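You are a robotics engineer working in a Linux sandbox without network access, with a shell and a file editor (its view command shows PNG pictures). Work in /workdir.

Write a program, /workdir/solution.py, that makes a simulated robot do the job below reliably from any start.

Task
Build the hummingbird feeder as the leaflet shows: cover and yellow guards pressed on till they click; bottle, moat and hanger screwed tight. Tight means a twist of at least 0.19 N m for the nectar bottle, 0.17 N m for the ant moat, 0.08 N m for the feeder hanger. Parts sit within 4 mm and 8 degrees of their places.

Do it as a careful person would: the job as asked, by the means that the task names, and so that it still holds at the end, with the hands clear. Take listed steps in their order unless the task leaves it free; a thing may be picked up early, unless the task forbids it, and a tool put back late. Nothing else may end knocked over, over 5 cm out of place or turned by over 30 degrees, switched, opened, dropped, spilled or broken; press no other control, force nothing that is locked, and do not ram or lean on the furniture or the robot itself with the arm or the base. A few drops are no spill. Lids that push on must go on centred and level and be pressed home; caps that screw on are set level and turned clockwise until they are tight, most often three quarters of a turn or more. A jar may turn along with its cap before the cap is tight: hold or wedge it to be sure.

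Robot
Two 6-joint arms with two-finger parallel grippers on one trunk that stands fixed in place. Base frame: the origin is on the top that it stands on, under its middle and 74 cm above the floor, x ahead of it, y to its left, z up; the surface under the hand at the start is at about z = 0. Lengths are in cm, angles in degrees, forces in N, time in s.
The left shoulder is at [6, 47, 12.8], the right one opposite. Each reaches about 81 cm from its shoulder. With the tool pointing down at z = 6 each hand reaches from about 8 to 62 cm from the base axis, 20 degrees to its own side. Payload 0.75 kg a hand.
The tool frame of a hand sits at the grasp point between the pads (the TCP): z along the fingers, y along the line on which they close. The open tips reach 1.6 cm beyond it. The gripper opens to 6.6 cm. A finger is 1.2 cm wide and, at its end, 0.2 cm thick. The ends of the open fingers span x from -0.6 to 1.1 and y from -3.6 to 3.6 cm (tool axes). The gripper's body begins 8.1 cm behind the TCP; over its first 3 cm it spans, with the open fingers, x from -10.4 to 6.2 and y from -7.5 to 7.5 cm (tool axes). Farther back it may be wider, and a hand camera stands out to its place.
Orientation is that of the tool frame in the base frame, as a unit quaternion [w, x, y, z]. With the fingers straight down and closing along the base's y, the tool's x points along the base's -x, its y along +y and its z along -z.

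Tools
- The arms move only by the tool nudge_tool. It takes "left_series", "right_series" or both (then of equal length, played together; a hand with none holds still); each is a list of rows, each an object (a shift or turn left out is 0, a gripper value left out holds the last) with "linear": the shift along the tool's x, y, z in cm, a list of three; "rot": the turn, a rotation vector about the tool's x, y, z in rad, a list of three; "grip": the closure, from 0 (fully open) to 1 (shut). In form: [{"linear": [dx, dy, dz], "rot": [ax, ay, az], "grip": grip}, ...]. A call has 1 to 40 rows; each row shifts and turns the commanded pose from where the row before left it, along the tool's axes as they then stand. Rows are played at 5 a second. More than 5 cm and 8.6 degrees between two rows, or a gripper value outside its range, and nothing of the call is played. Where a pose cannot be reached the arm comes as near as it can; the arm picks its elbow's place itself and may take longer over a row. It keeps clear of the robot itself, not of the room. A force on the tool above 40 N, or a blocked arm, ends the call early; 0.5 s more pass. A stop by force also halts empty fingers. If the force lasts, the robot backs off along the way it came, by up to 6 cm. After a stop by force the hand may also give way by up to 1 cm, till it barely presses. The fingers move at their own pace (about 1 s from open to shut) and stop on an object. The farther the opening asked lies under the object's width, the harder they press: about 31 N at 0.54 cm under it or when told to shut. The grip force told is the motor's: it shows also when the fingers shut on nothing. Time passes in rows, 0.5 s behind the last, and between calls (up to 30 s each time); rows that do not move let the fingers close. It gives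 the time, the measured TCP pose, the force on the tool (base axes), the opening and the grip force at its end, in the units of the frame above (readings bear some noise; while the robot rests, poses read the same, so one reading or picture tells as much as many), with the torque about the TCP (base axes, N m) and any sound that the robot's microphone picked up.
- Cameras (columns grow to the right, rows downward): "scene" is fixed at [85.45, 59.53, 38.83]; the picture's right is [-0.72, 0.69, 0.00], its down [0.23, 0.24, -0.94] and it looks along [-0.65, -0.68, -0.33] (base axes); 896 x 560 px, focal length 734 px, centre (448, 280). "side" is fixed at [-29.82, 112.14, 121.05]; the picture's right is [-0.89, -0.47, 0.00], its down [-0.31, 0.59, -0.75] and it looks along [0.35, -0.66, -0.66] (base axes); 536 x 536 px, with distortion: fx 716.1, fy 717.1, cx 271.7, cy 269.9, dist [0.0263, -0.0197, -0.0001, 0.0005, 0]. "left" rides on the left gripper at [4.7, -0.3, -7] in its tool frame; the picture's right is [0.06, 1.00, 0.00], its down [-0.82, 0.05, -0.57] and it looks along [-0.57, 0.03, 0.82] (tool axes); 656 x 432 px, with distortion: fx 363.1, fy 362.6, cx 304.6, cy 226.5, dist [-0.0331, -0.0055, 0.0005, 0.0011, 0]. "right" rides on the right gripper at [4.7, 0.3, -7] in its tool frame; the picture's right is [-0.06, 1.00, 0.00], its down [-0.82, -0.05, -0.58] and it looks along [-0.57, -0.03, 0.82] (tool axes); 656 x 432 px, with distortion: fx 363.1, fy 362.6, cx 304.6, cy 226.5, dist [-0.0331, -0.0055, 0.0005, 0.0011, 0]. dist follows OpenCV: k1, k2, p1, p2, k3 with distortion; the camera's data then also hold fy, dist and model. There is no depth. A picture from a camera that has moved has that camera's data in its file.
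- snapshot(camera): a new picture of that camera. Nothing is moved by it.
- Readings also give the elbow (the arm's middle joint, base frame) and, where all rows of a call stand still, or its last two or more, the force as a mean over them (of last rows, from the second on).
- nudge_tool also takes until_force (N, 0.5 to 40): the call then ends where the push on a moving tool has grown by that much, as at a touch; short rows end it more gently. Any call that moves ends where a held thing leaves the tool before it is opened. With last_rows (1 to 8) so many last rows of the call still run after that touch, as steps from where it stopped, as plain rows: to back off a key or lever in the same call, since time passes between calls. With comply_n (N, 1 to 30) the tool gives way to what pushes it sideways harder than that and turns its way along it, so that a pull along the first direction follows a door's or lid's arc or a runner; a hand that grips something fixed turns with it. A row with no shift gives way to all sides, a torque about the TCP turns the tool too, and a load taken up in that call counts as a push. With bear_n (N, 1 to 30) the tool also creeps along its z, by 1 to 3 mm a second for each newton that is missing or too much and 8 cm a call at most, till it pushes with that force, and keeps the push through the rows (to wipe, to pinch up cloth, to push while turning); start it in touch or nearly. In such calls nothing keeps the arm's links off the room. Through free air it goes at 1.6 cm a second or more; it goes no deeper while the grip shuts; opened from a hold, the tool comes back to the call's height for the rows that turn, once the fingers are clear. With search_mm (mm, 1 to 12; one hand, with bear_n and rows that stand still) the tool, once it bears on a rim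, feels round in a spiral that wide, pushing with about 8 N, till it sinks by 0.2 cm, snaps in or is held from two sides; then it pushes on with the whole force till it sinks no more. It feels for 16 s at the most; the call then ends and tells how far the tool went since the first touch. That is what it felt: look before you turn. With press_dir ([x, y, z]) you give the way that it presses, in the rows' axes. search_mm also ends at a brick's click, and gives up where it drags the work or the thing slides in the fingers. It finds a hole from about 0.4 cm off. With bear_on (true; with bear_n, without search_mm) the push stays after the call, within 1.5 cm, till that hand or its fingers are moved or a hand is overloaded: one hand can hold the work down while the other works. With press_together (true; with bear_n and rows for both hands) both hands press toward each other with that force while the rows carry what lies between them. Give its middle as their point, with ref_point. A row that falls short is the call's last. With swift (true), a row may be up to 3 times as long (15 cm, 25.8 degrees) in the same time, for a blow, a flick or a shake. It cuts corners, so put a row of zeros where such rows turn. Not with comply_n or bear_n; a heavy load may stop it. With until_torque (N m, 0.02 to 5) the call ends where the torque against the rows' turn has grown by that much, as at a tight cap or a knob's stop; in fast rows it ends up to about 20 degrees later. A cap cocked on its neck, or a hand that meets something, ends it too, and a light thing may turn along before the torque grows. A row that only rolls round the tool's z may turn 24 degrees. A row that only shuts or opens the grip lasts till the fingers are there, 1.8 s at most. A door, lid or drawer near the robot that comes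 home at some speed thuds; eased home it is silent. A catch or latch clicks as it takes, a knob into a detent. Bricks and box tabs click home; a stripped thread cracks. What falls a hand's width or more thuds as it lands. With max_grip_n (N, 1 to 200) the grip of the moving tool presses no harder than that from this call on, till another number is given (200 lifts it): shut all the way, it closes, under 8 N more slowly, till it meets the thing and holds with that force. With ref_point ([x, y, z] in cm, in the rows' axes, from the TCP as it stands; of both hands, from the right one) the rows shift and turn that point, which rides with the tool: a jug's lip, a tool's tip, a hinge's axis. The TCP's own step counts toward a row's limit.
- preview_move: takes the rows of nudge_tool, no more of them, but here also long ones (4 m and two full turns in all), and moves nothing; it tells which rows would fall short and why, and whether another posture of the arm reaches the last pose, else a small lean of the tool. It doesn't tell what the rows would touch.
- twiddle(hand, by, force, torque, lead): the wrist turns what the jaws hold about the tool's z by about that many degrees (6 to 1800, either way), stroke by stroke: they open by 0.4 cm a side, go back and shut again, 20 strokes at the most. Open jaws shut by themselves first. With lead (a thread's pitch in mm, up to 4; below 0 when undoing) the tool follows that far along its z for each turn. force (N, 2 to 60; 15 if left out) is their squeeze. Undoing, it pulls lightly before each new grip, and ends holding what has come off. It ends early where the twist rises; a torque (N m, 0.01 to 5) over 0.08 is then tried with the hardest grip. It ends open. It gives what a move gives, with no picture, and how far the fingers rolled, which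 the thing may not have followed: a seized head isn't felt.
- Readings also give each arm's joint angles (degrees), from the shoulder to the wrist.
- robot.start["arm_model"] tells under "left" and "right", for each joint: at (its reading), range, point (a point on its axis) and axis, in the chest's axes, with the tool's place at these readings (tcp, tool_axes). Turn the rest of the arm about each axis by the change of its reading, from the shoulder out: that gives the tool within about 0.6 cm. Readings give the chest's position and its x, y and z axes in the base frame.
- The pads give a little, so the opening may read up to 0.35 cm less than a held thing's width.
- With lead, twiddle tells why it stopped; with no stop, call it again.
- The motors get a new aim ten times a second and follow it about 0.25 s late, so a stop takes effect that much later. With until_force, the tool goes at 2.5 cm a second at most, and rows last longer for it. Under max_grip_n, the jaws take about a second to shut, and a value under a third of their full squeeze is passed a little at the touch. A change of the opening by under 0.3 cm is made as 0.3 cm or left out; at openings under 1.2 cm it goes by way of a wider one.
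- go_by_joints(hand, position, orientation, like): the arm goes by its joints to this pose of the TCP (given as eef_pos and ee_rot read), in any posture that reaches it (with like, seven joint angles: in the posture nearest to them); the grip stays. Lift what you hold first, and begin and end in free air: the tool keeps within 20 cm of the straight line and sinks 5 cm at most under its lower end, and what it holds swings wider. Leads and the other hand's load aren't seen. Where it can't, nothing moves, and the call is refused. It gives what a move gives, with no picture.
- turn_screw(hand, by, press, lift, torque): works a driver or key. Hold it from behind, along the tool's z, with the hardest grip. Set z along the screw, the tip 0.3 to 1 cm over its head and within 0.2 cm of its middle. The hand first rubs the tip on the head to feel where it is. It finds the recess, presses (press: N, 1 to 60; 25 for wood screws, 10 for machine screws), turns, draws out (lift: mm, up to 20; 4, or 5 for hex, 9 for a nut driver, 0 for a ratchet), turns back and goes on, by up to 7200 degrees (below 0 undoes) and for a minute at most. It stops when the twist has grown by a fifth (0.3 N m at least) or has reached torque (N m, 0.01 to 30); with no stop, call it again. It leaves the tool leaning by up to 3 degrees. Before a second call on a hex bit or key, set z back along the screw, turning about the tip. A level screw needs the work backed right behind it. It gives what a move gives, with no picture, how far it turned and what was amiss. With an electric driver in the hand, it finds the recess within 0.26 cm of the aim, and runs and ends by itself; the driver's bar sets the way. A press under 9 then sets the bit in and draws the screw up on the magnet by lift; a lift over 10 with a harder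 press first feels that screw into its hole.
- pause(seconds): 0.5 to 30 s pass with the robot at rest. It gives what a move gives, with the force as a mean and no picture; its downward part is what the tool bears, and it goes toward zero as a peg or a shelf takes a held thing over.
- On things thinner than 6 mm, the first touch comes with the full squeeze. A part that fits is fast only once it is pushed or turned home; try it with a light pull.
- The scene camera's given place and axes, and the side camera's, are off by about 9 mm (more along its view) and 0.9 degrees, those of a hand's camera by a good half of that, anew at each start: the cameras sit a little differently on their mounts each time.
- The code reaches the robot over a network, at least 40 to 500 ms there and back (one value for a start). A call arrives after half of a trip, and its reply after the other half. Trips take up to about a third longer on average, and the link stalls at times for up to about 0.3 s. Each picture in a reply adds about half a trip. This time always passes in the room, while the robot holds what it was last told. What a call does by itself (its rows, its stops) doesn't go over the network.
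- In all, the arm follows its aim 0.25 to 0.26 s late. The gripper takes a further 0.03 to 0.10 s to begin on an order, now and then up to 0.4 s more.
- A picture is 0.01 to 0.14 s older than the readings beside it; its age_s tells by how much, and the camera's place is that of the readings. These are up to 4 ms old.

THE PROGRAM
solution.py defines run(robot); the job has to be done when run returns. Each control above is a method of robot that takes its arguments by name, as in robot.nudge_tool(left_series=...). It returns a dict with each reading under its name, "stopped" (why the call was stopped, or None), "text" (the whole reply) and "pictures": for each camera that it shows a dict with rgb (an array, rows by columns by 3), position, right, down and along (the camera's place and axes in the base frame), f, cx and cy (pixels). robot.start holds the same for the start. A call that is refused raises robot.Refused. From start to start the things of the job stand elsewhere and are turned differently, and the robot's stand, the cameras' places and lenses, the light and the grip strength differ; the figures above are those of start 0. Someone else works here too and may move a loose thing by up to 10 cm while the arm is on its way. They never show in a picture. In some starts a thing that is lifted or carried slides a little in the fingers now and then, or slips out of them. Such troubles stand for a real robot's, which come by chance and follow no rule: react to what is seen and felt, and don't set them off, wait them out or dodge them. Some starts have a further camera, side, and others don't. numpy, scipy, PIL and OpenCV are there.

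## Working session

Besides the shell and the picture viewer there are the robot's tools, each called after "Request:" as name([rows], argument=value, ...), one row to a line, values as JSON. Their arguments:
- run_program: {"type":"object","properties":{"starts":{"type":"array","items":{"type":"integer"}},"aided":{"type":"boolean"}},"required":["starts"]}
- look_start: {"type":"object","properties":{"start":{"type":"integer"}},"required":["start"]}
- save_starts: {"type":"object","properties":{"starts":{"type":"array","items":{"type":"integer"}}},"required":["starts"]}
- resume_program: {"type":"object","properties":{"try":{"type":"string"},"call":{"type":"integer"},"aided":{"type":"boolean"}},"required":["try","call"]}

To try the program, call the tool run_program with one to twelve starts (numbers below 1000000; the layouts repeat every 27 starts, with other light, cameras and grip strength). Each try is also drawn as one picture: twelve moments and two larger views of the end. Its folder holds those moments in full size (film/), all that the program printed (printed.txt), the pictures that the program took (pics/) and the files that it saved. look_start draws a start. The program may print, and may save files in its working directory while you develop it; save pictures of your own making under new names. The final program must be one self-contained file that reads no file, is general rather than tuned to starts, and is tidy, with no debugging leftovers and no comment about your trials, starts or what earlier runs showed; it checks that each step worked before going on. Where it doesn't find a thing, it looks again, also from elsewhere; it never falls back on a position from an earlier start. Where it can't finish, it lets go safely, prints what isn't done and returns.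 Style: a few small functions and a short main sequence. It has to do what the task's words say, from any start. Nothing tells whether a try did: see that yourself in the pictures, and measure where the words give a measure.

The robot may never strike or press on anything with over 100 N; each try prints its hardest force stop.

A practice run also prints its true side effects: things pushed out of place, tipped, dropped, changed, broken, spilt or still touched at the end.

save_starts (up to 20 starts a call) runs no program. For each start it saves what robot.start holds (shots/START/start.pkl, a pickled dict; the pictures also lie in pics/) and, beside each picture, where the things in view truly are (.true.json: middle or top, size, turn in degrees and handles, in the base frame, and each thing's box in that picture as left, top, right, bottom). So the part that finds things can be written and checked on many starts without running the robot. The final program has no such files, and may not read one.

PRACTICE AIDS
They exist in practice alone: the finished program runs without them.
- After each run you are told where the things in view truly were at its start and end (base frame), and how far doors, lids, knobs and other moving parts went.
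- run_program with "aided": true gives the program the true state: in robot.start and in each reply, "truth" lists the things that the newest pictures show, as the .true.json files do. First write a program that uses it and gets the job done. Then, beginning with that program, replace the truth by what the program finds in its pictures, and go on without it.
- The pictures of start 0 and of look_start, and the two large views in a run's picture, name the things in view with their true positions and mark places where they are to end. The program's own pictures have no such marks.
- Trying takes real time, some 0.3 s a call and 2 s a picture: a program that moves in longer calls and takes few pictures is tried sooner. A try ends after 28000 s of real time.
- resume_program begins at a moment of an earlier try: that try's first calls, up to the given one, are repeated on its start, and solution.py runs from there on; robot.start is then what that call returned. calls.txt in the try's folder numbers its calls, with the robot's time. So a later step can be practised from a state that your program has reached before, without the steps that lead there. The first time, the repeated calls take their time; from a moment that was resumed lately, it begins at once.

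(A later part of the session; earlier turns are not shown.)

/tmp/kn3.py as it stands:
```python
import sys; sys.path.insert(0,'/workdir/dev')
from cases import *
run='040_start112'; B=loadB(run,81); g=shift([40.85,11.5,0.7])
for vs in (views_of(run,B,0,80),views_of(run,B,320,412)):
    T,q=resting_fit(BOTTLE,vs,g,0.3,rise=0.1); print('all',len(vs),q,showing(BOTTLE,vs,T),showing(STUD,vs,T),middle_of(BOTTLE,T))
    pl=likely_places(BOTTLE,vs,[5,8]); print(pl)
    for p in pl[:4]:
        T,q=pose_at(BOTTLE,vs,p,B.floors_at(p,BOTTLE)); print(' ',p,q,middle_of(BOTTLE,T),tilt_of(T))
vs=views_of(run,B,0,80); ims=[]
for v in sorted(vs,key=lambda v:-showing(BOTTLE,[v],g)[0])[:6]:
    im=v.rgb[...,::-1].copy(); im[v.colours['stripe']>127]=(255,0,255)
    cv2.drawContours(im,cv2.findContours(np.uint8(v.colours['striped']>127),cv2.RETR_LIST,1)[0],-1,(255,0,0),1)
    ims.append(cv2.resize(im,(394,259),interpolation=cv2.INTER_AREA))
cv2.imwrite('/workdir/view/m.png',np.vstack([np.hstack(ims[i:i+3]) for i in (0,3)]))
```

```bash
cd /workdir; cat src/g_parts.py src/z_main.py src/e_tour.py src/f_fit.py src/c_view.py
```

```text
# ---------------------------------------------------------------- the feeder's parts

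class Kind:
    """A sort of part. Its frame lies under its middle, with z up as it stands in the finished feeder."""

    def __init__(self, name, looks, outline, period, rests, stops, grips, count=1):
        self.name, self.count = name, count
        self.looks = looks              # the shape that each of its colours has
        self.colour, self.shape = next(iter(looks.items()))
        self.outline = outline          # about how long its outlines are
        self.period = period            # the turn after which it looks the same; 0 if it is round
        self.rests = rests              # the tilts at which it can lie
        self.stops = stops              # the tilts at which it may be put down on its way
        self.grips = grips              # where the pads can go, best first: distance from the axis, height, width


BASIN = Kind("basin", {"red": Shape(tube(0, 6.5, 0, 0.65, 0.2), tube(5.4, 5.7, 0, 3.0, 0.1))}, 38, 0, [0], [0], [(5.55, 2.2, 0.3)])
RING = Kind("perch ring", {"green": Shape(
    tube(5.83, 6.34, 0, 1.5, 0.08), tube(8.0, 8.59, 0.47, 1.03, 0.26),
    *[tube(0, 0.22, -1, 1, 0, at @ shift(0.75 * Z) @ turn(Y, 90)) for at in around(4, 7.2)])},
    100, 90, [0], [0], [(6.08, 1.25, 0.5), (8.3, 0.75, 0.55)])
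NOZZLES = around(4, 5.02, 45)
COVER = Kind("cover", {"red": Shape(
    tube(0, 6.79, 0.47, 1.12, 0.18), tube(0, 5.3, 0, 1), tube(1.28, 1.9, 1, 3.0),
    *[tube(0, 0.4, 1, 3.25, 0.3, at) for at in NOZZLES])}, 38, 90, [0], [0], [(0, 2.2, 3.8)])
FLOWER = Kind("flower", {"white": Shape(
    tube(0.46, 0.85, 0, 1.15, 0.05), *[tube(0, 0.62, 1.05, 1.55, 0.08, at) for at in around(6, 1.08)])},
    11, 60, [0, 49, 180], [0, 49, 75], [(0, 1.15, 3.3), (0, 1.35, 3.3), (0, 0.35, 1.7)], 4)
GUARD = Kind("bee guard", {"yellow": Shape(tube(0, 0.76, 0, 1.25, 0.05), tube(0, 0.76, 0.3, 1.6, 0.5))},
             5.5, 0, [0, 90, 180], [0, 90, 105], [(0, 1.1, 1.55), (0, 0.45, 1.55)], 4)
STUD = Kind("bottle's stud", {"red": Shape(tube(0, 0.4, 12.2, 13.4, 0.1))}, 3.5, 0, [0], [0], [])
STRIPES = 5.07 + 1.565 * np.arange(4)
BOTTLE = Kind("nectar bottle", {
    "milky": Shape(tube(0, 2.68, 2.6, 12.05, 1.8), tube(0, 1.22, 0, 4, 0.1), tube(0, 0.05, 11, 13.4)),
    "stripe": Shape(*[tube(2.62, 2.78, z - 0.08, z + 0.08, 0.08) for z in STRIPES]),
    **STUD.looks}, 70, 0, [0, 57, 68, 79, 90], [90], [(0, 8.0, 5.4), (0, 6.0, 5.4)])
MOAT = Kind("ant moat", {"red": Shape(tube(0, 2.61, 0, 2.7, 0.15), tube(0, 0.4, 2, 4.02, 0.1))},
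            17, 0, [0, 90, 155], [0, 90], [(0, 1.6, 5.2), (0, 1.0, 5.2)])
HANGER = Kind("hanger", {"green": Shape(
    tube(0, 1.07, 0, 1.7, 0.1), tube(0.88, 1.4, -0.27, 0.27, 0.2, shift(3.03 * Z) @ turn(X, 90)))},
    17, 180, [0, 90], [0, 90], [(0, 1.0, 2.2), (0, 0.6, 2.2)])
KINDS = [BASIN, RING, COVER, FLOWER, GUARD, BOTTLE, MOAT, HANGER]
CLICKING = (COVER, GUARD)
SCREWED = {BOTTLE: 0.19, MOAT: 0.17, HANGER: 0.08}      # the twist in N m at which each is tight
# Heights over the table: where a part starts to go on, where it is left, and where it ends.
HEIGHTS = {BASIN: (0, 0, 0), RING: (3.5, 2.5, 0.7), COVER: (3.6, 2.46, 2.4), FLOWER: (5.85, 3.6, 3.6), GUARD: (6.0, 4.95, 4.8),
           BOTTLE: (5.7, 4.2, 3.6), MOAT: (17.4, 16.2, 15.9), HANGER: (20.3, 19.0, 18.7)}

POST = Shape(tube(0, 4.5, 0, 3.8), tube(0, 3.6, 0, 11.5), tube(0, 2.0, 0, 70, 0, shift(11 * Z) @ turn(Y, -9)))
PLINTH = Shape(tube(0, 10.8, -2, 6.8, 1.4), tube(0, 7.0, 0, 19))
BOARDS = [((13, 25), Shape(*[tube(0, 0.45, 0, 1.5, 0, shift((3.5, y, 0))) for y in (-9.9, -3.3, 3.3, 9.9)])),
          ((8, 23), Shape(tube(0, 2.1, 0, 2.3, 0, shift(-7.5 * Y))))]


def middle_of(kind, T):
    return T[..., :3, :3] @ kind.shape.middle + T[..., :3, 3]


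def lowest(kind, T):
    """The height of a part's lowest point."""
    return carry(T, kind.shape.skin)[..., 2].min(-1)


def standing_on(kind, T, height):
    return shift(np.multiply.outer(height - lowest(kind, T), Z)) @ T
# ---------------------------------------------------------------- the job

def to_do(bench):
    """The kinds of parts that still need work, in the leaflet's order."""
    return [kind for kind in KINDS if sum(part.tight or kind not in SCREWED for part in bench.fitted(kind)) < kind.count]


def next_step(bench, troubles):
    kind = to_do(bench)[0]
    if kind in SCREWED and bench.fitted(kind):
        return tighten(bench, bench.fitted(kind)[0])
    parts = bench.loose(kind)
    if not parts:
        raise Trouble(f"the {kind.name} is not to be found")
    parts = [part for part in parts if lowest(kind, part.T) > 2.2] or parts     # first any that is on the feeder
    part = parts[troubles % len(parts)]
    bench.inspect(part)
    if kind is BASIN:
        part.fitted = True
        return
    seat = min(free_seats(bench, kind), key=lambda seat: length((bench.feeder() @ seat - part.T)[:3, 3]))
    if not (sits(bench, part.T, seat, resting_height(kind)) and settle(bench, part, seat)):
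        put_on(bench, part, seat)


def build(bench):
    """Works through the leaflet. After a trouble it clears its hands, looks at everything anew and goes on."""
    troubles = 0
    while to_do(bench) and troubles < 16:
        try:
            next_step(bench, troubles)
            checkpoint(bench)  # DEV
        except TROUBLES as trouble:
            print(f"Trouble: {trouble}.")
            log('TROUBLE', trouble)  # DEV
            checkpoint(bench, trouble)  # DEV
            troubles += 1
            for arm in bench.arms:
                withdraw(bench, arm)
            with suppress(*TROUBLES):
                bench.survey(25 * (troubles - 1) % 100)


def run(robot):
    reading = dict(robot.start)
    arms = [Arm(robot, name, reading) for name in ("left", "right")]
    arms[0].other, arms[1].other = arms[::-1]
    try:
        bench = Bench(arms, first_look(arms))
    except TROUBLES as trouble:
        return print(f"Nothing is done: {trouble}.")
    checkpoint(bench)  # DEV
    build(bench)
    for arm in arms:
        withdraw(bench, arm)
    left = ", ".join(kind.name for kind in to_do(bench))
    print(f"Not done: {left}." if left else "The feeder is built.")
# ---------------------------------------------------------------- looking round

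# Where the left hand looks from, and the right one in mirror image: x, y, z, lean, yaw, bank.
TOUR = [(25, 41, 19, -28, -25, 0), (39, 37, 19, -8, 10, 0), (39, 20, 19, -5, 20, 0), (32, 8, 19, 5, 35, 0),
        (24, 4, 19, 10, -70, 0), (15, 19, 20, -15, -15, 0), (23, 24, 19, -22, 15, 15), (27, 16, 19, 0, 110, -20),
        (33, 8, 19, 35, 160, 0), (37, 34, 19, 10, 165, 0), (28, 22, 19, 10, -130, 15), (27, 30, 19, -5, -60, -20),
        (27, 36, 20, -10, 35, 0)]
PARK = (24, 46, 24)


def parked(arm):
    return arm.solve(arm.leaning(np.multiply(PARK, (1, arm.side, 1))))


def tour_stops(arm, higher=0.0, turned=0.0):
    return np.array([arm.solve(arm.leaning((x, arm.side * y, z + higher), lean, yaw + turned, bank))
                     for x, y, z, lean, yaw, bank in TOUR])


def first_look(arms):
    """Looks over the table from above all that lies on it, and calibrates the arms on what they saw."""
    views = []
    arms[1].swing(parked(arms[1]))
    for attempt in range(3):
        for arm in arms:
            stops = tour_stops(arm, attempt, 20 * attempt)
            for q in stops[np.isfinite(stops).all(-1)]:
                arm.swing(q)
                views.append(arm.look())
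            arm.swing(parked(arm))
            arm.cast = cast_of([view for view in views if view.arm is arm])
        if max(calibrate(arms, views, 5.0), calibrate(arms, views, 0.8)) < 1.6:
            return views
    raise Trouble("the cameras' pictures do not agree")
# ---------------------------------------------------------------- fitting shapes to pictures

def trust(view, place):
    return 1 / (1 + (length(place - view.eye) / 20) ** 2)


def rays_near(views, colour, middle, radius, most):
    """Eyes and rays of a colour's outlines that pass through a ball, each weighted by its length of outline."""
    found = [np.zeros((0, 7))]
    for view in views:
        rays, way = view.edges(colour), middle - view.eye
        rays = rays[(length(np.cross(rays, way)) < radius) & (rays @ way > 0)]
        stride = len(rays) // most + 1
        rays, weight = rays[::stride], stride * trust(view, middle) * length(way) / view.K[0, 0] / 1.3
        found.append(np.c_[np.tile(view.eye, (len(rays), 1)), rays, np.full(len(rays), weight)])
    return np.split(np.vstack(found), [3, 6], axis=1)


def fit(kind, views, guess, spread, reach=0.6, most=200):
    """The pose near `guess` at which a part fits the outlines of its colours, and how well it does (0 to about 1).

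    `spread` is how far the guess may be off, as a shift and a turn about the part's middle.
    """
    middle = middle_of(kind, guess)
    pivot = shift(middle)
    bundles = [(shape, *rays_near(views, colour, middle, kind.shape.radius + reach, most)) for colour, shape in kind.looks.items()]
    x, stiffness = np.zeros(6), np.diag(1.0 / np.square(spread))
    for width in np.geomspace(reach, 0.16, int(5 + 4 * reach)).tolist() + [0.16] * 2:
        moved = pivot @ frame(x)
        T = moved @ inv(pivot) @ guess
        H, pull, outline = stiffness.copy(), -stiffness @ x, 0.0
        for shape, eyes, rays, weights in bundles:
            own_rays = rays @ T[:3, :3]
            points, off = shape.graze(carry(inv(T), eyes), own_rays, width)
            normal = shape.slope(points)
            normal = unit(normal - own_rays * (normal * own_rays).sum(1, keepdims=True) + 1e-9) @ T[:3, :3].T
            lever = np.radians(np.cross(carry(T, points) - moved[:3, 3], normal))
            J = np.c_[normal, lever]
            w = weights[:, 0] * np.maximum(1 - (off / width) ** 2, 0) ** 2
            H, pull, outline = H + 400 * (J.T * w) @ J, pull + 400 * J.T @ (w * off), outline + w.sum()
        x = x + np.linalg.solve(H, pull)
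    T = pivot @ frame(x) @ inv(pivot) @ guess
    seen, shown = showing(kind, views, T)
    return T, shown / (seen + 0.01) * outline / (kind.outline * (seen + 0.02))


def showing(kind, views, T):
    """How much of a part at T is in sight, and how much shows its colour, summed over the views."""
    points = carry(T, kind.shape.inside)
    return sum((trust(view, T[:3, 3]) * np.mean(view.share(kind.colour, points), axis=1) for view in views), np.zeros(2))


PAD = shift(1.15 * Z)               # the middle of the pads, in the tool frame


def slide_between(first, view, shape, hold):
    """How a shape, gripped at `hold`, has moved in the tool frame between two pictures."""
    tool, before, after = first.arm.tool_at(first.q) @ PAD, first.creases(), view.creases()
    i, j = np.nonzero(length(before) > 0.5)
    depths = length(carry(tool @ inv(PAD) @ hold, shape.middle[None]) - first.eye) + shape.radius * np.linspace(-1.1, 1.1, 70)
    points = carry(inv(tool), first.eye + first.rays(np.c_[j, i])[:, None] * depths[:, None])
    outside = shape.distance(carry(inv(hold) @ PAD, points))
    on = np.flatnonzero(outside.min(1) < 0.1)
    on = on[::len(on) // 400 + 1]
    points, ways = points[on, np.maximum(outside[on], 0.03).argmin(1)], before[i[on], j[on]]
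    best = np.zeros(6)
    for blur, step, count in ((3.0, 0.15, 9), (1.5, 0.05, 4), (1.0, 0.02, 3)):
        tries = best + step * box_points([-count] * 3, [count] * 3, 1) @ [[1, 0, 0, 0, 0, 0], [0, 0, 1, 0, 0, 0], [0, 0, 0, 0, 20, 0]]
        field = cv2.GaussianBlur(after, (0, 0), blur) * 2.5 * blur
        likeness = np.einsum("tpk,pk->t", first.sample(field, carry(tool @ frame(tries), points)), ways) / max(len(on), 1)
        pick = np.argmax(likeness - length(tries / [1, 1, 1, 1, 20, 1]) * 0.15 / blur)
        best = tries[pick]
    log('   slide', best[[0, 2, 4]], likeness[pick], len(on))  # DEV
    return PAD @ frame(best) @ inv(PAD)
# ---------------------------------------------------------------- pictures

def filled(level):
    """A colour's level, raised within the hull of each of its blots, where glare may have washed it out."""
    inside = np.zeros_like(level)
    for blot in cv2.findContours(np.uint8(level > 0), cv2.RETR_EXTERNAL, cv2.CHAIN_APPROX_SIMPLE)[0]:
        cv2.fillConvexPoly(inside, cv2.convexHull(blot), 1)
    return np.maximum(level, cv2.erode(inside, np.ones((3, 3))) - 0.9)


class View:
    """A hand camera's picture, with the place it was truly taken from."""

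    def __init__(self, picture, arm):
        self.arm, self.q, self.gap, self.rgb = arm, arm.joints(), arm.read("finger_gap"), picture["rgb"]
        self.K = np.array([[picture["f"], 0, picture["cx"]], [0, picture.get("fy", picture["f"]), picture["cy"]], [0, 0, 1]])
        self.dist = np.array(picture.get("dist", np.zeros(5)), float)
        self.told = shift(picture["position"])
        self.told[:3, :3] = Rotation.from_matrix(np.c_[picture["right"], picture["down"], picture["along"]]).as_matrix()
        self.known_edges = {}
        self.locate()

    def place(self, errors):
        return self.arm.correction(self.q, errors) @ self.told @ frame(errors[6:12])

    def locate(self):
        self.T = self.place(self.arm.errors)
        self.eye = self.T[:3, 3]

    def pixels(self, points):
        c = ((points - self.eye) @ self.T[:3, :3]).astype(np.float32)
        depth = np.maximum(c[..., 2], 0.1)
        x, y = c[..., 0] / depth, c[..., 1] / depth
        r2 = np.minimum(x * x + y * y, 2.0)
        k1, k2, p1, p2, k3 = self.dist.tolist()
        (fx, _, cx), (_, fy, cy), _ = self.K.tolist()
        gain = 1 + r2 * (k1 + r2 * (k2 + r2 * k3)) + 2 * np.clip(p1 * y + p2 * x, -0.01, 0.01)
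        return np.stack([fx * (x * gain + p2 * r2) + cx, fy * (y * gain + p1 * r2) + cy], -1).clip(-5e3, 5e3)

    def rays(self, pixels):
        flat = cv2.undistortPoints(np.asarray(pixels, float).reshape(-1, 1, 2), self.K, self.dist)[:, 0]
        return unit(np.c_[flat, np.ones(len(flat))]) @ self.T[:3, :3].T

    def sample(self, image, points):
        """An image's values where a list or a grid of points is seen."""
        pixels = self.pixels(points).reshape(len(points), -1, 2)
        values = [cv2.remap(image, rows, None, cv2.INTER_LINEAR) for rows in np.array_split(pixels, len(points) // 30000 + 1)]
        return np.vstack(values).reshape(points.shape[:-1] + image.shape[2:])

    def wood(self):
        rgb = cv2.GaussianBlur(self.rgb, (0, 0), 1.0).astype(np.float32) + 1
        a, b = np.log(rgb[..., 0] / rgb[..., 1]), np.log(rgb[..., 1] / rgb[..., 2])
        mask = (rgb[..., 1] > 45) & (a > 0.05) & (a < 0.42) & (b > 0.18) & (b < 0.85)
        return cv2.erode(mask.astype(np.uint8), np.ones((7, 7), np.uint8))

    @cached_property
    def clear(self):
        """1 where the hand's own fingers are not in the way."""
        mask = np.ones(self.rgb.shape[:2], np.uint8)
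        for side in (-1, 1):
            corners = self.pixels(carry(self.arm.tool_at(self.q), finger_corners(self.gap, side)))
            cv2.fillConvexPoly(mask, cv2.convexHull(corners.astype(np.int32)), 0)
        return cv2.erode(mask, np.ones((9, 9), np.uint8), borderValue=0)

    @cached_property
    def colours(self):
        """For each colour, how much of it the pixels have; 128 is where it begins."""
        r, g, b = cv2.split(cv2.GaussianBlur(self.rgb.astype(np.float32), (0, 0), 0.6) * self.arm.cast.astype(np.float32))
        red = (r - g - np.abs(g - b)) / (np.abs(r - np.minimum(g, b)) + 25)
        white = np.minimum(b, g) / (np.maximum(r, g) + 12)
        milky = cv2.morphologyEx(white, cv2.MORPH_CLOSE, np.ones((7, 7), np.uint8))
        flush = cv2.GaussianBlur((r - g) / (r + g + 20), (0, 0), 0.6)
        stripe = cv2.morphologyEx(flush, cv2.MORPH_TOPHAT, np.ones((9, 9), np.uint8)) * (milky > 0.58) - 0.03
        levels = {"red": red - 0.36, "yellow": filled((np.minimum(g, r) - b) / (g + b + 20) - 0.3 * np.maximum(red, 0) - 0.43),
                  "green": (g - np.maximum(r, b)) / (g + r + 20) - 0.05, "white": white - 0.66, "milky": milky - 0.63,
                  "stripe": 3 * stripe, "striped": cv2.blur(np.float32(stripe > 0), (25, 25)) - 0.08,
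                  "board": cv2.blur(red, (5, 5))}
        return {name: np.clip(128 + 250 * level, 0, 255).astype(np.uint8) for name, level in levels.items()}

    def edges(self, colour):
        """Rays along the outlines of a colour."""
        if colour not in self.known_edges:
            level, found = self.colours[colour] - 127.5, [(0, 0)]
            for a, b, step in ((level[:, :-1], level[:, 1:], (1, 0)), (level[:-1], level[1:], (0, 1))):
                i, j = np.nonzero((a * b < 0) & (self.clear[:a.shape[0], :a.shape[1]] > 0))
                found.append(np.c_[j, i] + (a[i, j] / (a[i, j] - b[i, j]))[:, None] * step)
            self.known_edges[colour] = self.rays(np.vstack(found))
        return self.known_edges[colour]

    def creases(self):
        """An image of all sharp changes in the picture: their directions as vectors of twice the angle, 0 elsewhere."""
        tone = np.uint8(110 * np.log(cv2.GaussianBlur(self.rgb, (0, 0), 1.4) / 30 + 1))
        x, y = [cv2.Sobel(tone, cv2.CV_32F, *order) for order in ((1, 0), (0, 1))]
        sharp = (cv2.Canny(tone, 10, 20, L2gradient=True) > 0) * self.clear
        ways = np.dstack([(x * x - y * y).sum(-1), (2 * x * y).sum(-1)])
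        return ways * (sharp / (length(ways) + 800))[..., None]

    def share(self, colour, points):
        """How many of the points are in sight, and how many of them show the colour."""
        seen = self.sample(self.clear, points) > 0
        return seen, seen & (self.sample(self.colours[colour], points) > 127)


def table_grid(corner, size, step, height=0.0):
    x, y = np.meshgrid(corner[0] + step * np.arange(size[0]), corner[1] + step * np.arange(size[1]), indexing="ij")
    return np.stack([x, y, np.full(x.shape, height)], -1).astype(np.float32)
```

```bash
cd /workdir; cat dev/cases.py; python3 /tmp/kn3.py 2>&1 | tail -20; ls runs | grep -c . ; ls runs | grep '^04\|^036'
```

```text
"""inspect cases: the two views taken just before each 'inspect' of a kind"""
from topview import *
import re
def cases(run,name):
    """(bench before, views, logged line) for the first inspect after each checkpoint"""
    L=open(f'/workdir/runs/{run}/log.txt').read().splitlines(); cp=None; out=[]
    for l in L:
        m=re.match(r'== CP (\d+)',l)
        if m: cp=int(m[1]); tr=prev.startswith('TROUBLE')
        if l.startswith('inspect'):
            if cp is not None and not tr and l.startswith('inspect '+name):
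                B=loadB(run,cp); out.append((B,views_of(run,B,cp+2,cp+30)[:2],l))
            cp=None
        prev=l
    return out
def draw(v,kind,T,size=260,half=None):
    im=v.rgb[...,::-1].copy()
    for sh in kind.looks.values():
        for p in v.pixels(carry(T,sh.skin[::2])): cv2.circle(im,(int(p[0]),int(p[1])),1,(255,0,0),-1)
    return im
all 26 0.5994641854285537 [0.82 0.67] [0.15 0.15] [40.85 11.42  7.32]
[array([40.6, 11.2,  5. ]), array([55. , 14.5,  5. ]), array([63.7, 20.2,  8. ]), array([58.3, -5.9,  5. ]), array([63.7,  9.1,  8. ]), array([ 0.4, 36.4,  8. ]), array([53.2, -6.2,  5. ]), array([54.4, -4.1,  8. ]), array([-1.1, 52. ,  5. ]), array([50.2, -6.2,  8. ])]
  [40.6 11.2  5. ] 0.07833609533215616 [42.18 13.54  3.42] 88.0399108680047
  [55.  14.5  5. ] 0.06559670775172481 [53.3  16.41  3.64] 66.73533346064964
  [63.7 20.2  8. ] 0.09487081562295732 [65.14 19.79  3.67] 66.16365477753715
  [58.3 -5.9  5. ] 0.1388684497245584 [59.1  -9.43  3.13] 81.5351108548443
all 28 0.6660166518296811 [1.19 1.01] [0.5 0.5] [40.8  11.38  7.38]
[array([40.6, 11.2,  5. ]), array([63.7, 20.2,  8. ]), array([56.8, 52. ,  8. ]), array([58.6, 55.9,  5. ]), array([58.3, -5.9,  5. ]), array([63.7,  9.7,  8. ]), array([ 0.4, 37.3,  8. ]), array([54.1, -6.2,  8. ]), array([55. , 14.5,  5. ]), array([ 1.9, 46.6,  8. ]), array([-2. , 54.1,  5. ]), array([  7.3, -50. ,   8. ])]
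  [40.6 11.2  5. ] 0.11761006890061965 [42.09 11.68  3.67] 89.6188162552131
  [63.7 20.2  8. ] 0.15177150995785224 [61.77 15.89  2.67] 87.50497513981094
  [56.8 52.   8. ] 0.018304133897295214 [61.47 55.67  3.26] 83.62004835540334
  [58.6 55.9  5. ] 0.03501309296452232 [63.14 58.62  3.19] 84.92019721362666
118
036_start108
036_start109
036_start110
036_start111
036_start112
036_start113
036_start114
036_start115
036_start116
036_start118
036_start119
036_start120
040_start109
040_start112
040_start116
040_start121
040_start122
040_start123
040_start124
040_start125
040_start126
040_start127
040_start128
040_start129
```

```bash
cd /workdir; cat src/j_plan.py src/k_hands.py src/l_build.py
```

```text
# ---------------------------------------------------------------- choosing grasps

PITCHES = np.arange(-180, 180, 15)  # of the fingers, from the part's axis
RISE = 3.5                          # how far a part is lifted and lowered


@lru_cache
def grasps(kind):
    """Tool frames in a part's frame, by grip, pitch and turn about its axis; NaN where the hand would touch the part."""
    first, step = {FLOWER: (0, 30), RING: (11.25, 22.5)}.get(kind, (0, 15))     # the ring's band has sixteen flats
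    turns = turn(Z, np.arange(first, 360, step))
    pad, found = (0.0 if kind in SCREWED else 0.3, 0, 1.15), []
    for radius, height, width in kind.grips:
        G = turns @ shift((0, radius, height)) @ turn(Y, PITCHES)[:, None] @ TOOL_DOWN @ shift(np.negative(pad))
        shut, coming = hand_balls(width), hand_balls(opening(kind))[:, :3]
        points = np.vstack([shut[shut[:, 2] < 0.3, :3]] + [coming - back * Z for back in (0, 1, 2)])
        clear = np.array([kind.shape.distance(carry(row, points)).min(-1) > -0.03 for row in G])
        found.append(np.where(clear[..., None, None], G, np.nan))
    return np.array(found)


def opening(kind):
    return min(kind.grips[0][2] + 1.5, FULL_GAP)


def standoff(kind, G):
    """How far the hand goes back from a grasp to be clear of the part."""
    skin = carry(inv(G), kind.shape.skin[::3])
    return np.maximum(3.0 - skin[..., 2].min(-1), 4.5)


def effort(bench, arm, part, T, G, slack=0.25):
    """The price of taking or leaving a part at pose(s) T with grasp(s) G; endless where it cannot be done."""
    tools = T @ G
    cost = np.full(tools.shape[:-2], np.inf)
    fair = (np.abs(tools[..., 2, 1]) < slack) & (tools[..., 2, 2] < 0.1)
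    tools, back = tools[fair], np.multiply.outer(standoff(part.kind, np.broadcast_to(G, tools.shape)[fair]), -Z)
    if not len(tools):
        return cost
    q = arm.solve(np.stack([tools, tools @ shift(back / 2), tools @ shift(back), shift(RISE * Z) @ tools], 1))
    price = arm.awkwardness(q).max(1) + (tilt_of(tools @ TOOL_DOWN) / 40) ** 2 + (tools[:, 2, 1] / 0.15) ** 2
    price[np.abs(q - q[:, :1]).max((1, 2)) > 40] = np.inf
    for tried in part.tried:
        price += 5 * (length(((tools - tried) * (1, 1, 1, 0.2)).reshape(-1, 16)) < 1)
    for stop in range(3):
        left = np.isfinite(price)
        free = bench.clearance(arm, q[left, stop], hand_balls(opening(part.kind)), [part])
        price[left] += np.where(free < -slack, np.inf, np.maximum(1 - free / 0.5, 0) ** 2 - 10 * np.minimum(free, 0))
    cost[fair] = price
    return cost


def efforts(bench, part, T, slack=0.25):
    """The prices of all grasps of a part at pose T, by arm, grip, pitch and turn."""
    G = grasps(part.kind)
    second_best = np.arange(len(G))[:, None, None] + (part.kind is FLOWER) * (np.arange(G.shape[2]) % 2)
    return np.array([effort(bench, arm, part, T, G, slack) for arm in bench.arms]) + 0.5 * second_best


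def free_poses(bench, part, near, count=7):
    """Poses in which a part can be put on the bare table, near a place."""
    kind, found = part.kind, []
    spots = box_points((8, -36, 0), (48, 36, 0), 2)
    ways = [(heading, tilt, 0 if tilt in kind.rests else 1) for tilt in kind.stops for heading in range(0, 360 if tilt else 1, 45)]
    heading, tilt, drop = np.transpose(ways)
    turns = standing_on(kind, turn(Z, heading) @ turn(Y, tilt) @ turn(Z, 90 * (kind is HANGER)) @ shift(-kind.shape.middle), drop)
    margin = kind.shape.high[0] + 2.5
    spots = spots[bench.room(spots + 0.7 * Z, margin, [part], table=False) > 0]
    while len(spots) and len(found) < count:
        spot = spots[np.argmin(length(spots - near))]
        poses = shift(spot) @ turns
        poses = poses[bench.room(carry(poses, kind.shape.skin[::3]), 0, [part], table=False).min(-1) > 1.5]
        found += [poses] if len(poses) else []
        spots = spots[length(spots - spot) > (5 if len(poses) else 1)]
    return [T for poses in found for T in poses]


def plan(bench, part, goal):
    """Arms and grasps for a part's next move, best first; and where it is put down if it cannot go straight to its goal."""
    takes, leaves = efforts(bench, part, part.T, 0.5), efforts(bench, part, goal).min(-1)
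    cost, stop = takes + leaves[..., None], None
    if cost.min() > 6:
        best = cost.min()
        near = (part.middle() + 2 * goal[:3, 3]) / 3 * (1, 1, 0)
        for T in free_poses(bench, part, near):
            there = efforts(bench, part, T).min(-1)
            rest = 3 + min((there + leaves).min(), 12 + tilt_of(T) / 5 + length(T[:3, 3] - goal[:3, 3]) / 5)
            if (takes + there[..., None]).min() + rest < best:
                cost, stop = takes + there[..., None], T
                best = cost.min() + rest
    order = np.argwhere(np.isfinite(cost))[np.argsort(cost[np.isfinite(cost)])][:60]
    log('plan', part.kind.name, [(bench.arms[a].name, 'grip', int(g), 'pitch', int(PITCHES[p])) for a, g, p, _ in order[:1]], 'cost', cost.min(), 'stop', None if stop is None else (stop[:3, 3], int(tilt_of(stop))))  # DEV
    return [(bench.arms[arm], grasps(part.kind)[tuple(index)]) for arm, *index in order], stop


def first_in_reach(bench, part, choices):
    """The first arm and grasp that the robot's own body leaves room for. The fingers are opened for it."""
    for arm, G in choices:
        bench.use(arm)
        arm.open(opening(part.kind))
        if arm.reaches(part.T @ G @ shift(0.4 * Z)):
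            return arm, G
        log('  out of reach')  # DEV
    raise Trouble(f"no hand can get at the {part.kind.name}")
# ---------------------------------------------------------------- taking and leaving parts

def confirm(part, view):
    """The pose of a part as a new picture shows it, which must be about where it was."""
    tilt = 0.001 if part.T[2, 2] > 0.9999 else 1.5
    T, quality = fit(part.kind, [view], part.T, (0.2, 0.2, 0.03, tilt, tilt, 2), 0.4)
    log('  confirm', part.kind.name, quality, six_of(inv(part.T) @ T), true(part.kind, T))  # DEV
    if quality < 0.25:
        raise Trouble(f"the {part.kind.name} is not where it was")
    return T


def check_hold(arm):
    """Looks at whether the part has slid in the fingers, and notes how. Returns the view."""
    view, part, (first, hold) = arm.look(), arm.held, arm.gripped
    arm.hold = slide_between(first, view, part.kind.shape, hold) @ hold
    part.T = arm.pose() @ arm.hold
    log('  hold', part.kind.name, 'gap', arm.gap(), true(part.kind, part.T))  # DEV
    dump('hold', arm, view)  # DEV
    return view


def grasp(bench, arm, part, G):
    part.tried.append(part.T @ G)
    bench.travel(arm, arm.solve(part.T @ G @ shift(-standoff(part.kind, G) * Z)))
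    part.T = confirm(part, arm.look())
    arm.line(arm.line_up(part.T @ G @ shift(-1.8 * Z), np.zeros(3)) @ part.T @ G, 0.7)
    log('  at grasp', six_of(inv(part.T @ G) @ arm.pose()), arm.read('ft_force'))  # DEV
    arm.grip()
    arm.held, arm.hold, arm.width = part, inv(arm.pose()) @ part.T, arm.gap()
    arm.hold[1, 3] = inv(G)[1, 3]
    log('  gripped', arm.gap(), arm.read('gripper_force'), arm.read('ft_force'))  # DEV
    if all(abs(arm.width - width) > 0.2 + 0.15 * width for _, _, width in part.kind.grips):
        arm.width = np.inf
        raise Trouble(f"the {part.kind.name} is not in the fingers")
    arm.gripped, part.tried = (arm.look(), arm.hold), []
    dump('grip', arm, arm.gripped[0])  # DEV


def carry_over(bench, arm, goal, turns):
    """Brings the part in hand over a goal, in the handiest of these turns about its axis. Returns the turn."""
    turns = turn(Z, turns)
    cost = effort(bench, arm, arm.held, goal @ turns, inv(arm.hold), 0.6)
    if not np.isfinite(cost.min()):
        raise Trouble(f"the {arm.held.kind.name} cannot be brought to its place")
    q = arm.solve(shift(RISE * Z) @ goal @ turns @ inv(arm.hold))
    best = np.argmin(cost + np.nan_to_num(length(q - arm.joints())) / 300)
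    bench.travel(arm, q[best])
    return turns[best]


def lower(arm, goal, depth):
    """Lowers the part in hand to a pose, from `depth` over it, unless it is held up. Returns how far above it stays."""
    tool, foot = goal @ inv(arm.hold), arm.hold[:3, 3]
    bias = arm.line_up(shift(depth * Z) @ tool, foot)
    unloaded = arm.read("ft_force")[2]
    for height in [*np.linspace(depth, 0, int(depth / 0.55) + 2)[1:], -0.25, -0.5]:
        arm.line(bias @ shift(height * Z) @ tool, 0.3)
        off, push = (arm.pose() @ arm.hold - goal)[:3, 3], arm.read("ft_force")[2] - unloaded
        log('    lower', height, off, push)  # DEV
        if off[2] < 0.2 or (off[2] > height + 0.25 and push > 6):
            break
        bias = shift(-0.5 * off * (1, 1, 0)) @ bias
    return off[2]


def bear_down(arm, newtons, point):
    """Presses a point of the tool down till the force is felt, or a click is heard. Returns the force felt."""
    felt, clicks = 0.0, arm.clicks
    for _ in range(14):
        felt = arm.bear(np.clip(newtons + 2 - felt, 3, 7), point)
        log('    bear', felt, arm.pose()[2, 3])  # DEV
        if felt > newtons or arm.clicks > clicks:
            break
    return felt


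def let_go(arm):
    """Opens the fingers and draws them back."""
    part, back = arm.held, standoff(arm.held.kind, inv(arm.hold))
    if not part.fitted:
        part.T = arm.pose() @ arm.hold
    arm.grip(max(opening(part.kind), arm.gap() + 1))
    arm.held = None
    arm.line(arm.pose() @ shift(-back * Z))


def put_down(bench, arm, T):
    """Sets the part in hand on the table."""
    T = T @ carry_over(bench, arm, T, np.arange(0, 360, 15))
    check_hold(arm)
    lower(arm, T, 1.0)
    let_go(arm)


def fetch(bench, part, goal):
    """Takes a part so that it can go to its goal, with stops on the way if it has to. Returns the arm that holds it."""
    for _ in range(4):
        choices, stop = plan(bench, part, goal)
        arm, G = first_in_reach(bench, part, choices)
        grasp(bench, arm, part, G)
        arm.line(shift(RISE * Z) @ arm.pose())
        check_hold(arm)
        if stop is None:
            return arm
        put_down(bench, arm, stop)
        bench.inspect(part)
    raise Trouble(f"the {part.kind.name} cannot be taken the right way up")


def withdraw(bench, arm):
    """Puts aside what an arm holds, wherever it was broken off, and parks it."""
    part = arm.held
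    with suppress(*TROUBLES):
        if part and not part.fitted and arm.holds():
            arm.line(shift(RISE * Z) @ arm.pose())
            check_hold(arm)
            poses = free_poses(bench, part, part.middle())
            costs = [effort(bench, arm, part, T @ turn(Z, np.arange(0, 360, 15)), inv(arm.hold), 0.6).min() for T in poses]
            if poses:
                put_down(bench, arm, poses[np.argmin(costs)])
    with suppress(*TROUBLES):
        if arm.held:
            let_go(arm)
        elif bench.clearance(arm, arm.joints()) < 1:
            arm.line(arm.pose() @ shift(-5 * Z))
    if part and not part.fitted:
        bench.parts.remove(part)
    with suppress(*TROUBLES):
        bench.park(arm)
# ---------------------------------------------------------------- building the feeder

CLICK_FORCE, STEADYING = 30, 18     # N


def free_seats(bench, kind):
    """The places on the feeder, in its frame and at the table's height, where a part of this kind is lacking."""
    taken = [inv(bench.feeder()) @ part.T for part in bench.fitted(kind)]
    return [seat for seat in (NOZZLES if kind.count > 1 else [np.eye(4)])
            if all(length((seat - T)[:2, 3]) > 2 for T in taken)]


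def resting_height(kind):
    """How high a part sits once it is put on, and before it is screwed down."""
    return HEIGHTS[kind][1 if kind in SCREWED else 2]


def sits(bench, T, seat, height, slack=0.35):
    """Whether a part at pose T is level on a seat, at this height."""
    off = (inv(bench.feeder() @ seat @ shift(height * Z)) @ T)[:3, 3]
    return length(off[:2]) < slack and abs(off[2]) < slack and tilt_of(T) < 20 * slack


def claim(bench, part, seat, height):
    """Notes that a part is on its seat."""
    T = bench.feeder() @ seat @ shift(height * Z)
    part.T, part.fitted = T @ turn(Z, azimuth((inv(T) @ part.T)[:3, 0])), True
    bench.parts.sort(key=lambda other: KINDS.index(other.kind))


def seen_at(bench, part, seat, height):
    """Whether a close look shows a part on its seat. Notes where the feeder is meanwhile."""
    kind = STUD if part.kind is BOTTLE else part.kind
    views = bench.close_views(Part(kind, part.T), slant=65 if part.kind in SCREWED else 48)
    tilt = {STUD: 0.001, GUARD: 1, FLOWER: 2}.get(kind, 10)
    T, quality = fit(kind, views, part.T, (1, 1, 1, tilt, tilt, 10), 0.6 if kind.count > 1 else 1.2)
    if kind is RING:
        T, quality = pose_at(RING, views, part.middle(), [height], T)
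    log('SEEN', kind.name, quality, (inv(bench.feeder() @ seat @ shift(height * Z)) @ T)[:3, 3], tilt_of(T), true(kind, T))  # DEV
    if kind in (COVER, FLOWER, GUARD):
        bench.locate(views, 1.0)
    elif quality > 0.22 and abs(T[2, 3] - height) < 0.35 and tilt_of(T) < 7:
        bench.move_feeder(shift((T - bench.feeder())[:3, 3] * (1, 1, 0)))
    if not part.fitted:
        part.T = T
    return quality > 0.22 and sits(bench, T, seat, height)


# Where a part is tried, round about its place; x points away from the shoulder.
ASIDE = np.vstack([np.zeros(3), around(6, 0.28)[[3, 0, 2, 5, 1, 4], :3, 3], around(6, 0.5, 30)[:, :3, 3]]) - 0.07 * X
TIP = np.array([0.35, 0, 1.6])      # the end of the shut fingers


def hook_on(arm, goal):
    """Hooks the far side of the ring in hand over the basin's rim, draws it to the wall and levels it. Returns its pose."""
    level = goal @ inv(arm.hold)
    away = unit((goal - level)[:3, 3] * (1, 1, 0))
    hinge = shift(goal[:3, 3] + 4.6 * away)
    tipped = hinge @ spin(10 * np.cross(Z, away)) @ inv(hinge) @ level
    bias = arm.line_up(shift(0.6 * away + 1.5 * Z) @ tipped, arm.hold[:3, 3])
    for out, tool in ((0.6, tipped), (-0.25, tipped), (-0.25, level)):
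        arm.line(bias @ shift(out * away) @ tool, 0.25)
        log('    hook', inv(level)[:3, :3] @ (arm.pose() @ arm.hold - goal)[:3, 3], arm.read('ft_force'))  # DEV
    return shift(out * away) @ goal


def ease_on(bench, arm, seat):
    """Lowers the part in hand onto its seat, trying round about if it lands on the rim. Returns the command before any push."""
    kind, (start, rest, _) = arm.held.kind, HEIGHTS[arm.held.kind]
    way = carry_over(bench, arm, bench.feeder() @ seat @ shift(rest * Z), np.arange(0, 360, 90 if kind is COVER else 15))
    for aside in carry(turn(Z, azimuth((bench.feeder() - arm.shoulder)[:3, 3])), ASIDE):
        view, clicks = check_hold(arm), arm.clicks
        if kind in (RING, FLOWER, GUARD):
            bench.locate([view])
        goal = shift(aside) @ bench.feeder() @ seat @ shift(rest * Z) @ way
        log('  goal', true(bench.base().kind, bench.base().T))  # DEV
        left = lower(arm, hook_on(arm, goal), 0) if kind is RING else lower(arm, goal, start - rest)
        eased = arm.sent
        if left < 0.4 and kind is not RING and arm.clicks == clicks:
            bear_down(arm, 8 if kind is COVER else 4, arm.hold[:3, 3])
        over = (arm.pose() @ arm.hold)[2, 3] - rest
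        if over < -0.9:
            raise Trouble(f"the {kind.name} does not meet its seat")
        if over < (0.12 if kind is COVER and arm.clicks == clicks else 0.4):
            return eased
        arm.line(shift(RISE * Z) @ goal @ inv(arm.hold))
    raise Trouble(f"the {kind.name} does not go on")


def press_by_tips(bench, part):
    """Presses a part straight down with the fingertips. Returns whether it has clicked, or was as deep as it goes."""
    gap, top = (2.9 if part.kind is COVER else 0.0), {COVER: 3.0, GUARD: 1.6}[part.kind]
    arm = bench.nearest_arm(part.middle(), 0)
    tools = shift(part.T[:3, 3] + top * Z) @ turn(Z, np.arange(0, 360, 15)) @ TOOL_DOWN @ shift(-TIP)
    tool, clicks = tools[arm.awkwardness(arm.solve(tools)).argmin()], arm.clicks
    if np.isnan(arm.solve(shift(np.outer([0, RISE], Z)) @ tool)).any():
        return False
    bench.use(arm)
    bench.travel(arm, arm.solve(shift(RISE * Z) @ tool))
    arm.grip(gap)
    arm.line(arm.line_up(shift(0.8 * Z) @ tool, TIP) @ tool, 0.3)
    bear_down(arm, CLICK_FORCE + 4, TIP)
    over = carry(arm.pose(), TIP[None])[0, 2] - top - HEIGHTS[part.kind][2]
    log('  tips', over, arm.clicks - clicks)  # DEV
    arm.line(shift(RISE * Z) @ tool)
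    return arm.clicks > clicks or abs(over) < 0.12


def settle(bench, part, seat):
    """Looks at whether a part sits on its seat, and presses it home if it has yet to click. Returns whether it is fitted."""
    height = resting_height(part.kind)
    if seen_at(bench, part, seat, height) and (part.fitted or part.kind not in CLICKING or press_by_tips(bench, part)):
        claim(bench, part, seat, height)
    return part.fitted


def put_on(bench, part, seat):
    """Brings a loose part to its seat, and presses it home if it is one that clicks."""
    kind, rest, height = part.kind, HEIGHTS[part.kind][1], resting_height(part.kind)
    arm = fetch(bench, part, bench.feeder() @ seat @ shift(rest * Z))
    clicks = arm.clicks
    try:
        eased = ease_on(bench, arm, seat)
        if kind in CLICKING and arm.clicks == clicks:
            bear_down(arm, CLICK_FORCE, arm.hold[:3, 3])
    finally:
        part.T = arm.pose() @ arm.hold
        log('  left at', part.T[2, 3], arm.clicks - clicks)  # DEV
        if kind in CLICKING and arm.clicks > clicks and part.T[2, 3] < rest + 0.4:
            claim(bench, part, seat, height)
    arm.send([eased])
    if kind is GUARD and not part.fitted:
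        check_hold(arm)
        if not sits(bench, part.T, seat, rest, 0.55):
            raise Trouble(f"the {kind.name} has missed its nozzle")
    let_go(arm)
    part.T = shift((height - part.T[2, 3]) * Z) @ part.T
    if not settle(bench, part, seat):
        raise Trouble(f"the {kind.name} does not sit right")


SWEPT = Shape(*[tube(0, radius, low, 30) for radius, low in ((4.5, -1.6), (5.7, 1), (7, 3), (8.2, 7), (11, 9))])   # by a rolling hand


def steady(bench, arm, other_tool):
    """Presses shut fingers on the cover's rim so that the feeder cannot spin, out of the other hand's way."""
    spots = bench.base().T @ around(4, 5.1) @ shift(1.45 * Z)
    slants = turn(Z, np.arange(-60, 61, 15))[:, None, None] @ turn(Y, np.arange(20, 70, 8))[:, None] @ turn(Z, np.arange(0, 360, 45))
    tools = (spots[:, None] @ slants.reshape(-1, 4, 4) @ TOOL_DOWN @ shift(-TIP)).reshape(-1, 4, 4)
    q = arm.solve(np.stack([tools, tools @ shift(-5 * Z)], 1))
    cost = arm.awkwardness(q).max(1) + (tilt_of(tools @ TOOL_DOWN) / 50) ** 2
    left, hand = np.isfinite(cost), hand_balls(0)
    points, radii = arm.body(q[left, 0], hand[hand[:, 2] < 0.5])
    apart = (SWEPT.distance(points - other_tool[:3, 3]) - radii).min(-1)
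    free = np.minimum(bench.room(points, radii).min(-1), bench.clearance(arm, q[left, 1], hand) - 1)
    cost[left] += np.where((apart < 0.7) | (free < 0.1), np.inf, np.maximum(4 - apart, 0) ** 2 / 2)
    best = cost.argmin()
    if not np.isfinite(cost[best]):
        raise Trouble("the feeder cannot be held")
    log('steady', q[best, 0], tilt_of(tools[best] @ TOOL_DOWN), cost[best], apart[cost[left].argmin()])  # DEV
    bench.use(arm)
    arm.grip()
    bench.travel(arm, q[best, 1])
    arm.line(shift(0.5 * Z) @ tools[best])
    arm.line(shift(-0.2 * Z) @ tools[best], 0.4)
    bear_down(arm, STEADYING, TIP)
    log('  tip', (arm.pose() - tools[best])[:3, 3])  # DEV
    if length((arm.pose() - tools[best])[:3, 3]) > 0.8:
        raise Trouble("the fingers have missed the cover")
    bench.busy = None


def screw(arm, kind):
    """Turns the part between the open fingers clockwise till the twist has risen twice running. Returns whether it has."""
    centred, rises = arm.sent[:5], 0
    for _ in range(14):
        if arm.sent[5] > 20:
            arm.grip(FULL_GAP)
            arm.roll(-180, 23)
            arm.send([np.r_[centred, arm.sent[5]]])
        if arm.gap() > 6:
            arm.grip()
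            if abs(arm.gap() - kind.grips[0][2]) > 0.6:
                raise Trouble(f"the {kind.name} is not in the fingers")
            arm.bear(3, np.zeros(3))
        stroke = (24, 3) if rises else (min(180, 150 - arm.sent[5]), 6)
        rises = rises + 1 if arm.roll(*stroke, until_torque=1.5 * SCREWED[kind]) else 0
        log('  stroke', rises, arm.joints()[5], arm.gap(), arm.pose()[:3, 3], arm.read('moment')[2], arm.read('ft_force')[2])  # DEV
        probe(arm, rises)  # DEV
        if rises == 2:
            break
        if rises:
            bear_down(arm.other, STEADYING, TIP)
    arm.grip(FULL_GAP)
    return rises == 2


def tighten(bench, part):
    """Screws a part down, with one hand over it and the other on the feeder's cover."""
    kind = part.kind
    bench.look_at_feeder()
    arm = bench.nearest_arm(part.middle(), 0)
    pads = (9.5 if kind is BOTTLE else kind.grips[0][1]) + 1.15
    tools = part.T @ shift(pads * Z) @ turn(Z, [0, 180]) @ TOOL_DOWN
    tool = tools[np.nan_to_num(np.abs(arm.solve(tools)[:, 5] + 70), nan=np.inf).argmin()]
    out = azimuth(tool[:3, 3] - arm.shoulder[:3, 3])
    leans = turn(Z, out) @ turn(Y, -np.arange(0, 20, 4)) @ turn(Z, -out)
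    overs = shift(tool[:3, 3] + (kind.shape.high[2] + 2.6 - pads) * Z) @ leans @ shift(-tool[:3, 3]) @ tool
    over = overs[(arm.awkwardness(arm.solve(overs)) + 0.1 * np.arange(len(overs))).argmin()]
    if np.isnan(arm.solve(np.array([tool, over]))).any():
        raise Trouble(f"the {kind.name} is too far away to be turned")
    steady(bench, arm.other, tool)
    bench.travel(arm, arm.solve(over))
    arm.line_up(tool, np.zeros(3))
    tight = screw(arm, kind)
    rolled = turn(Z, azimuth((inv(tool) @ arm.pose())[:3, 0]))
    turned = part.T @ inv(rolled)
    arm.line(over @ rolled)
    bench.park(arm)
    arm.other.line(arm.other.pose() @ shift(-5 * Z))
    bench.park(arm.other)
    bench.look_at_feeder()
    part.T = turned
    claim(bench, part, np.eye(4), HEIGHTS[kind][2])
    part.tight = tight and seen_at(bench, part, np.eye(4), HEIGHTS[kind][2])
    if not part.tight:
        raise Trouble(f"the {kind.name} is not tight")
```

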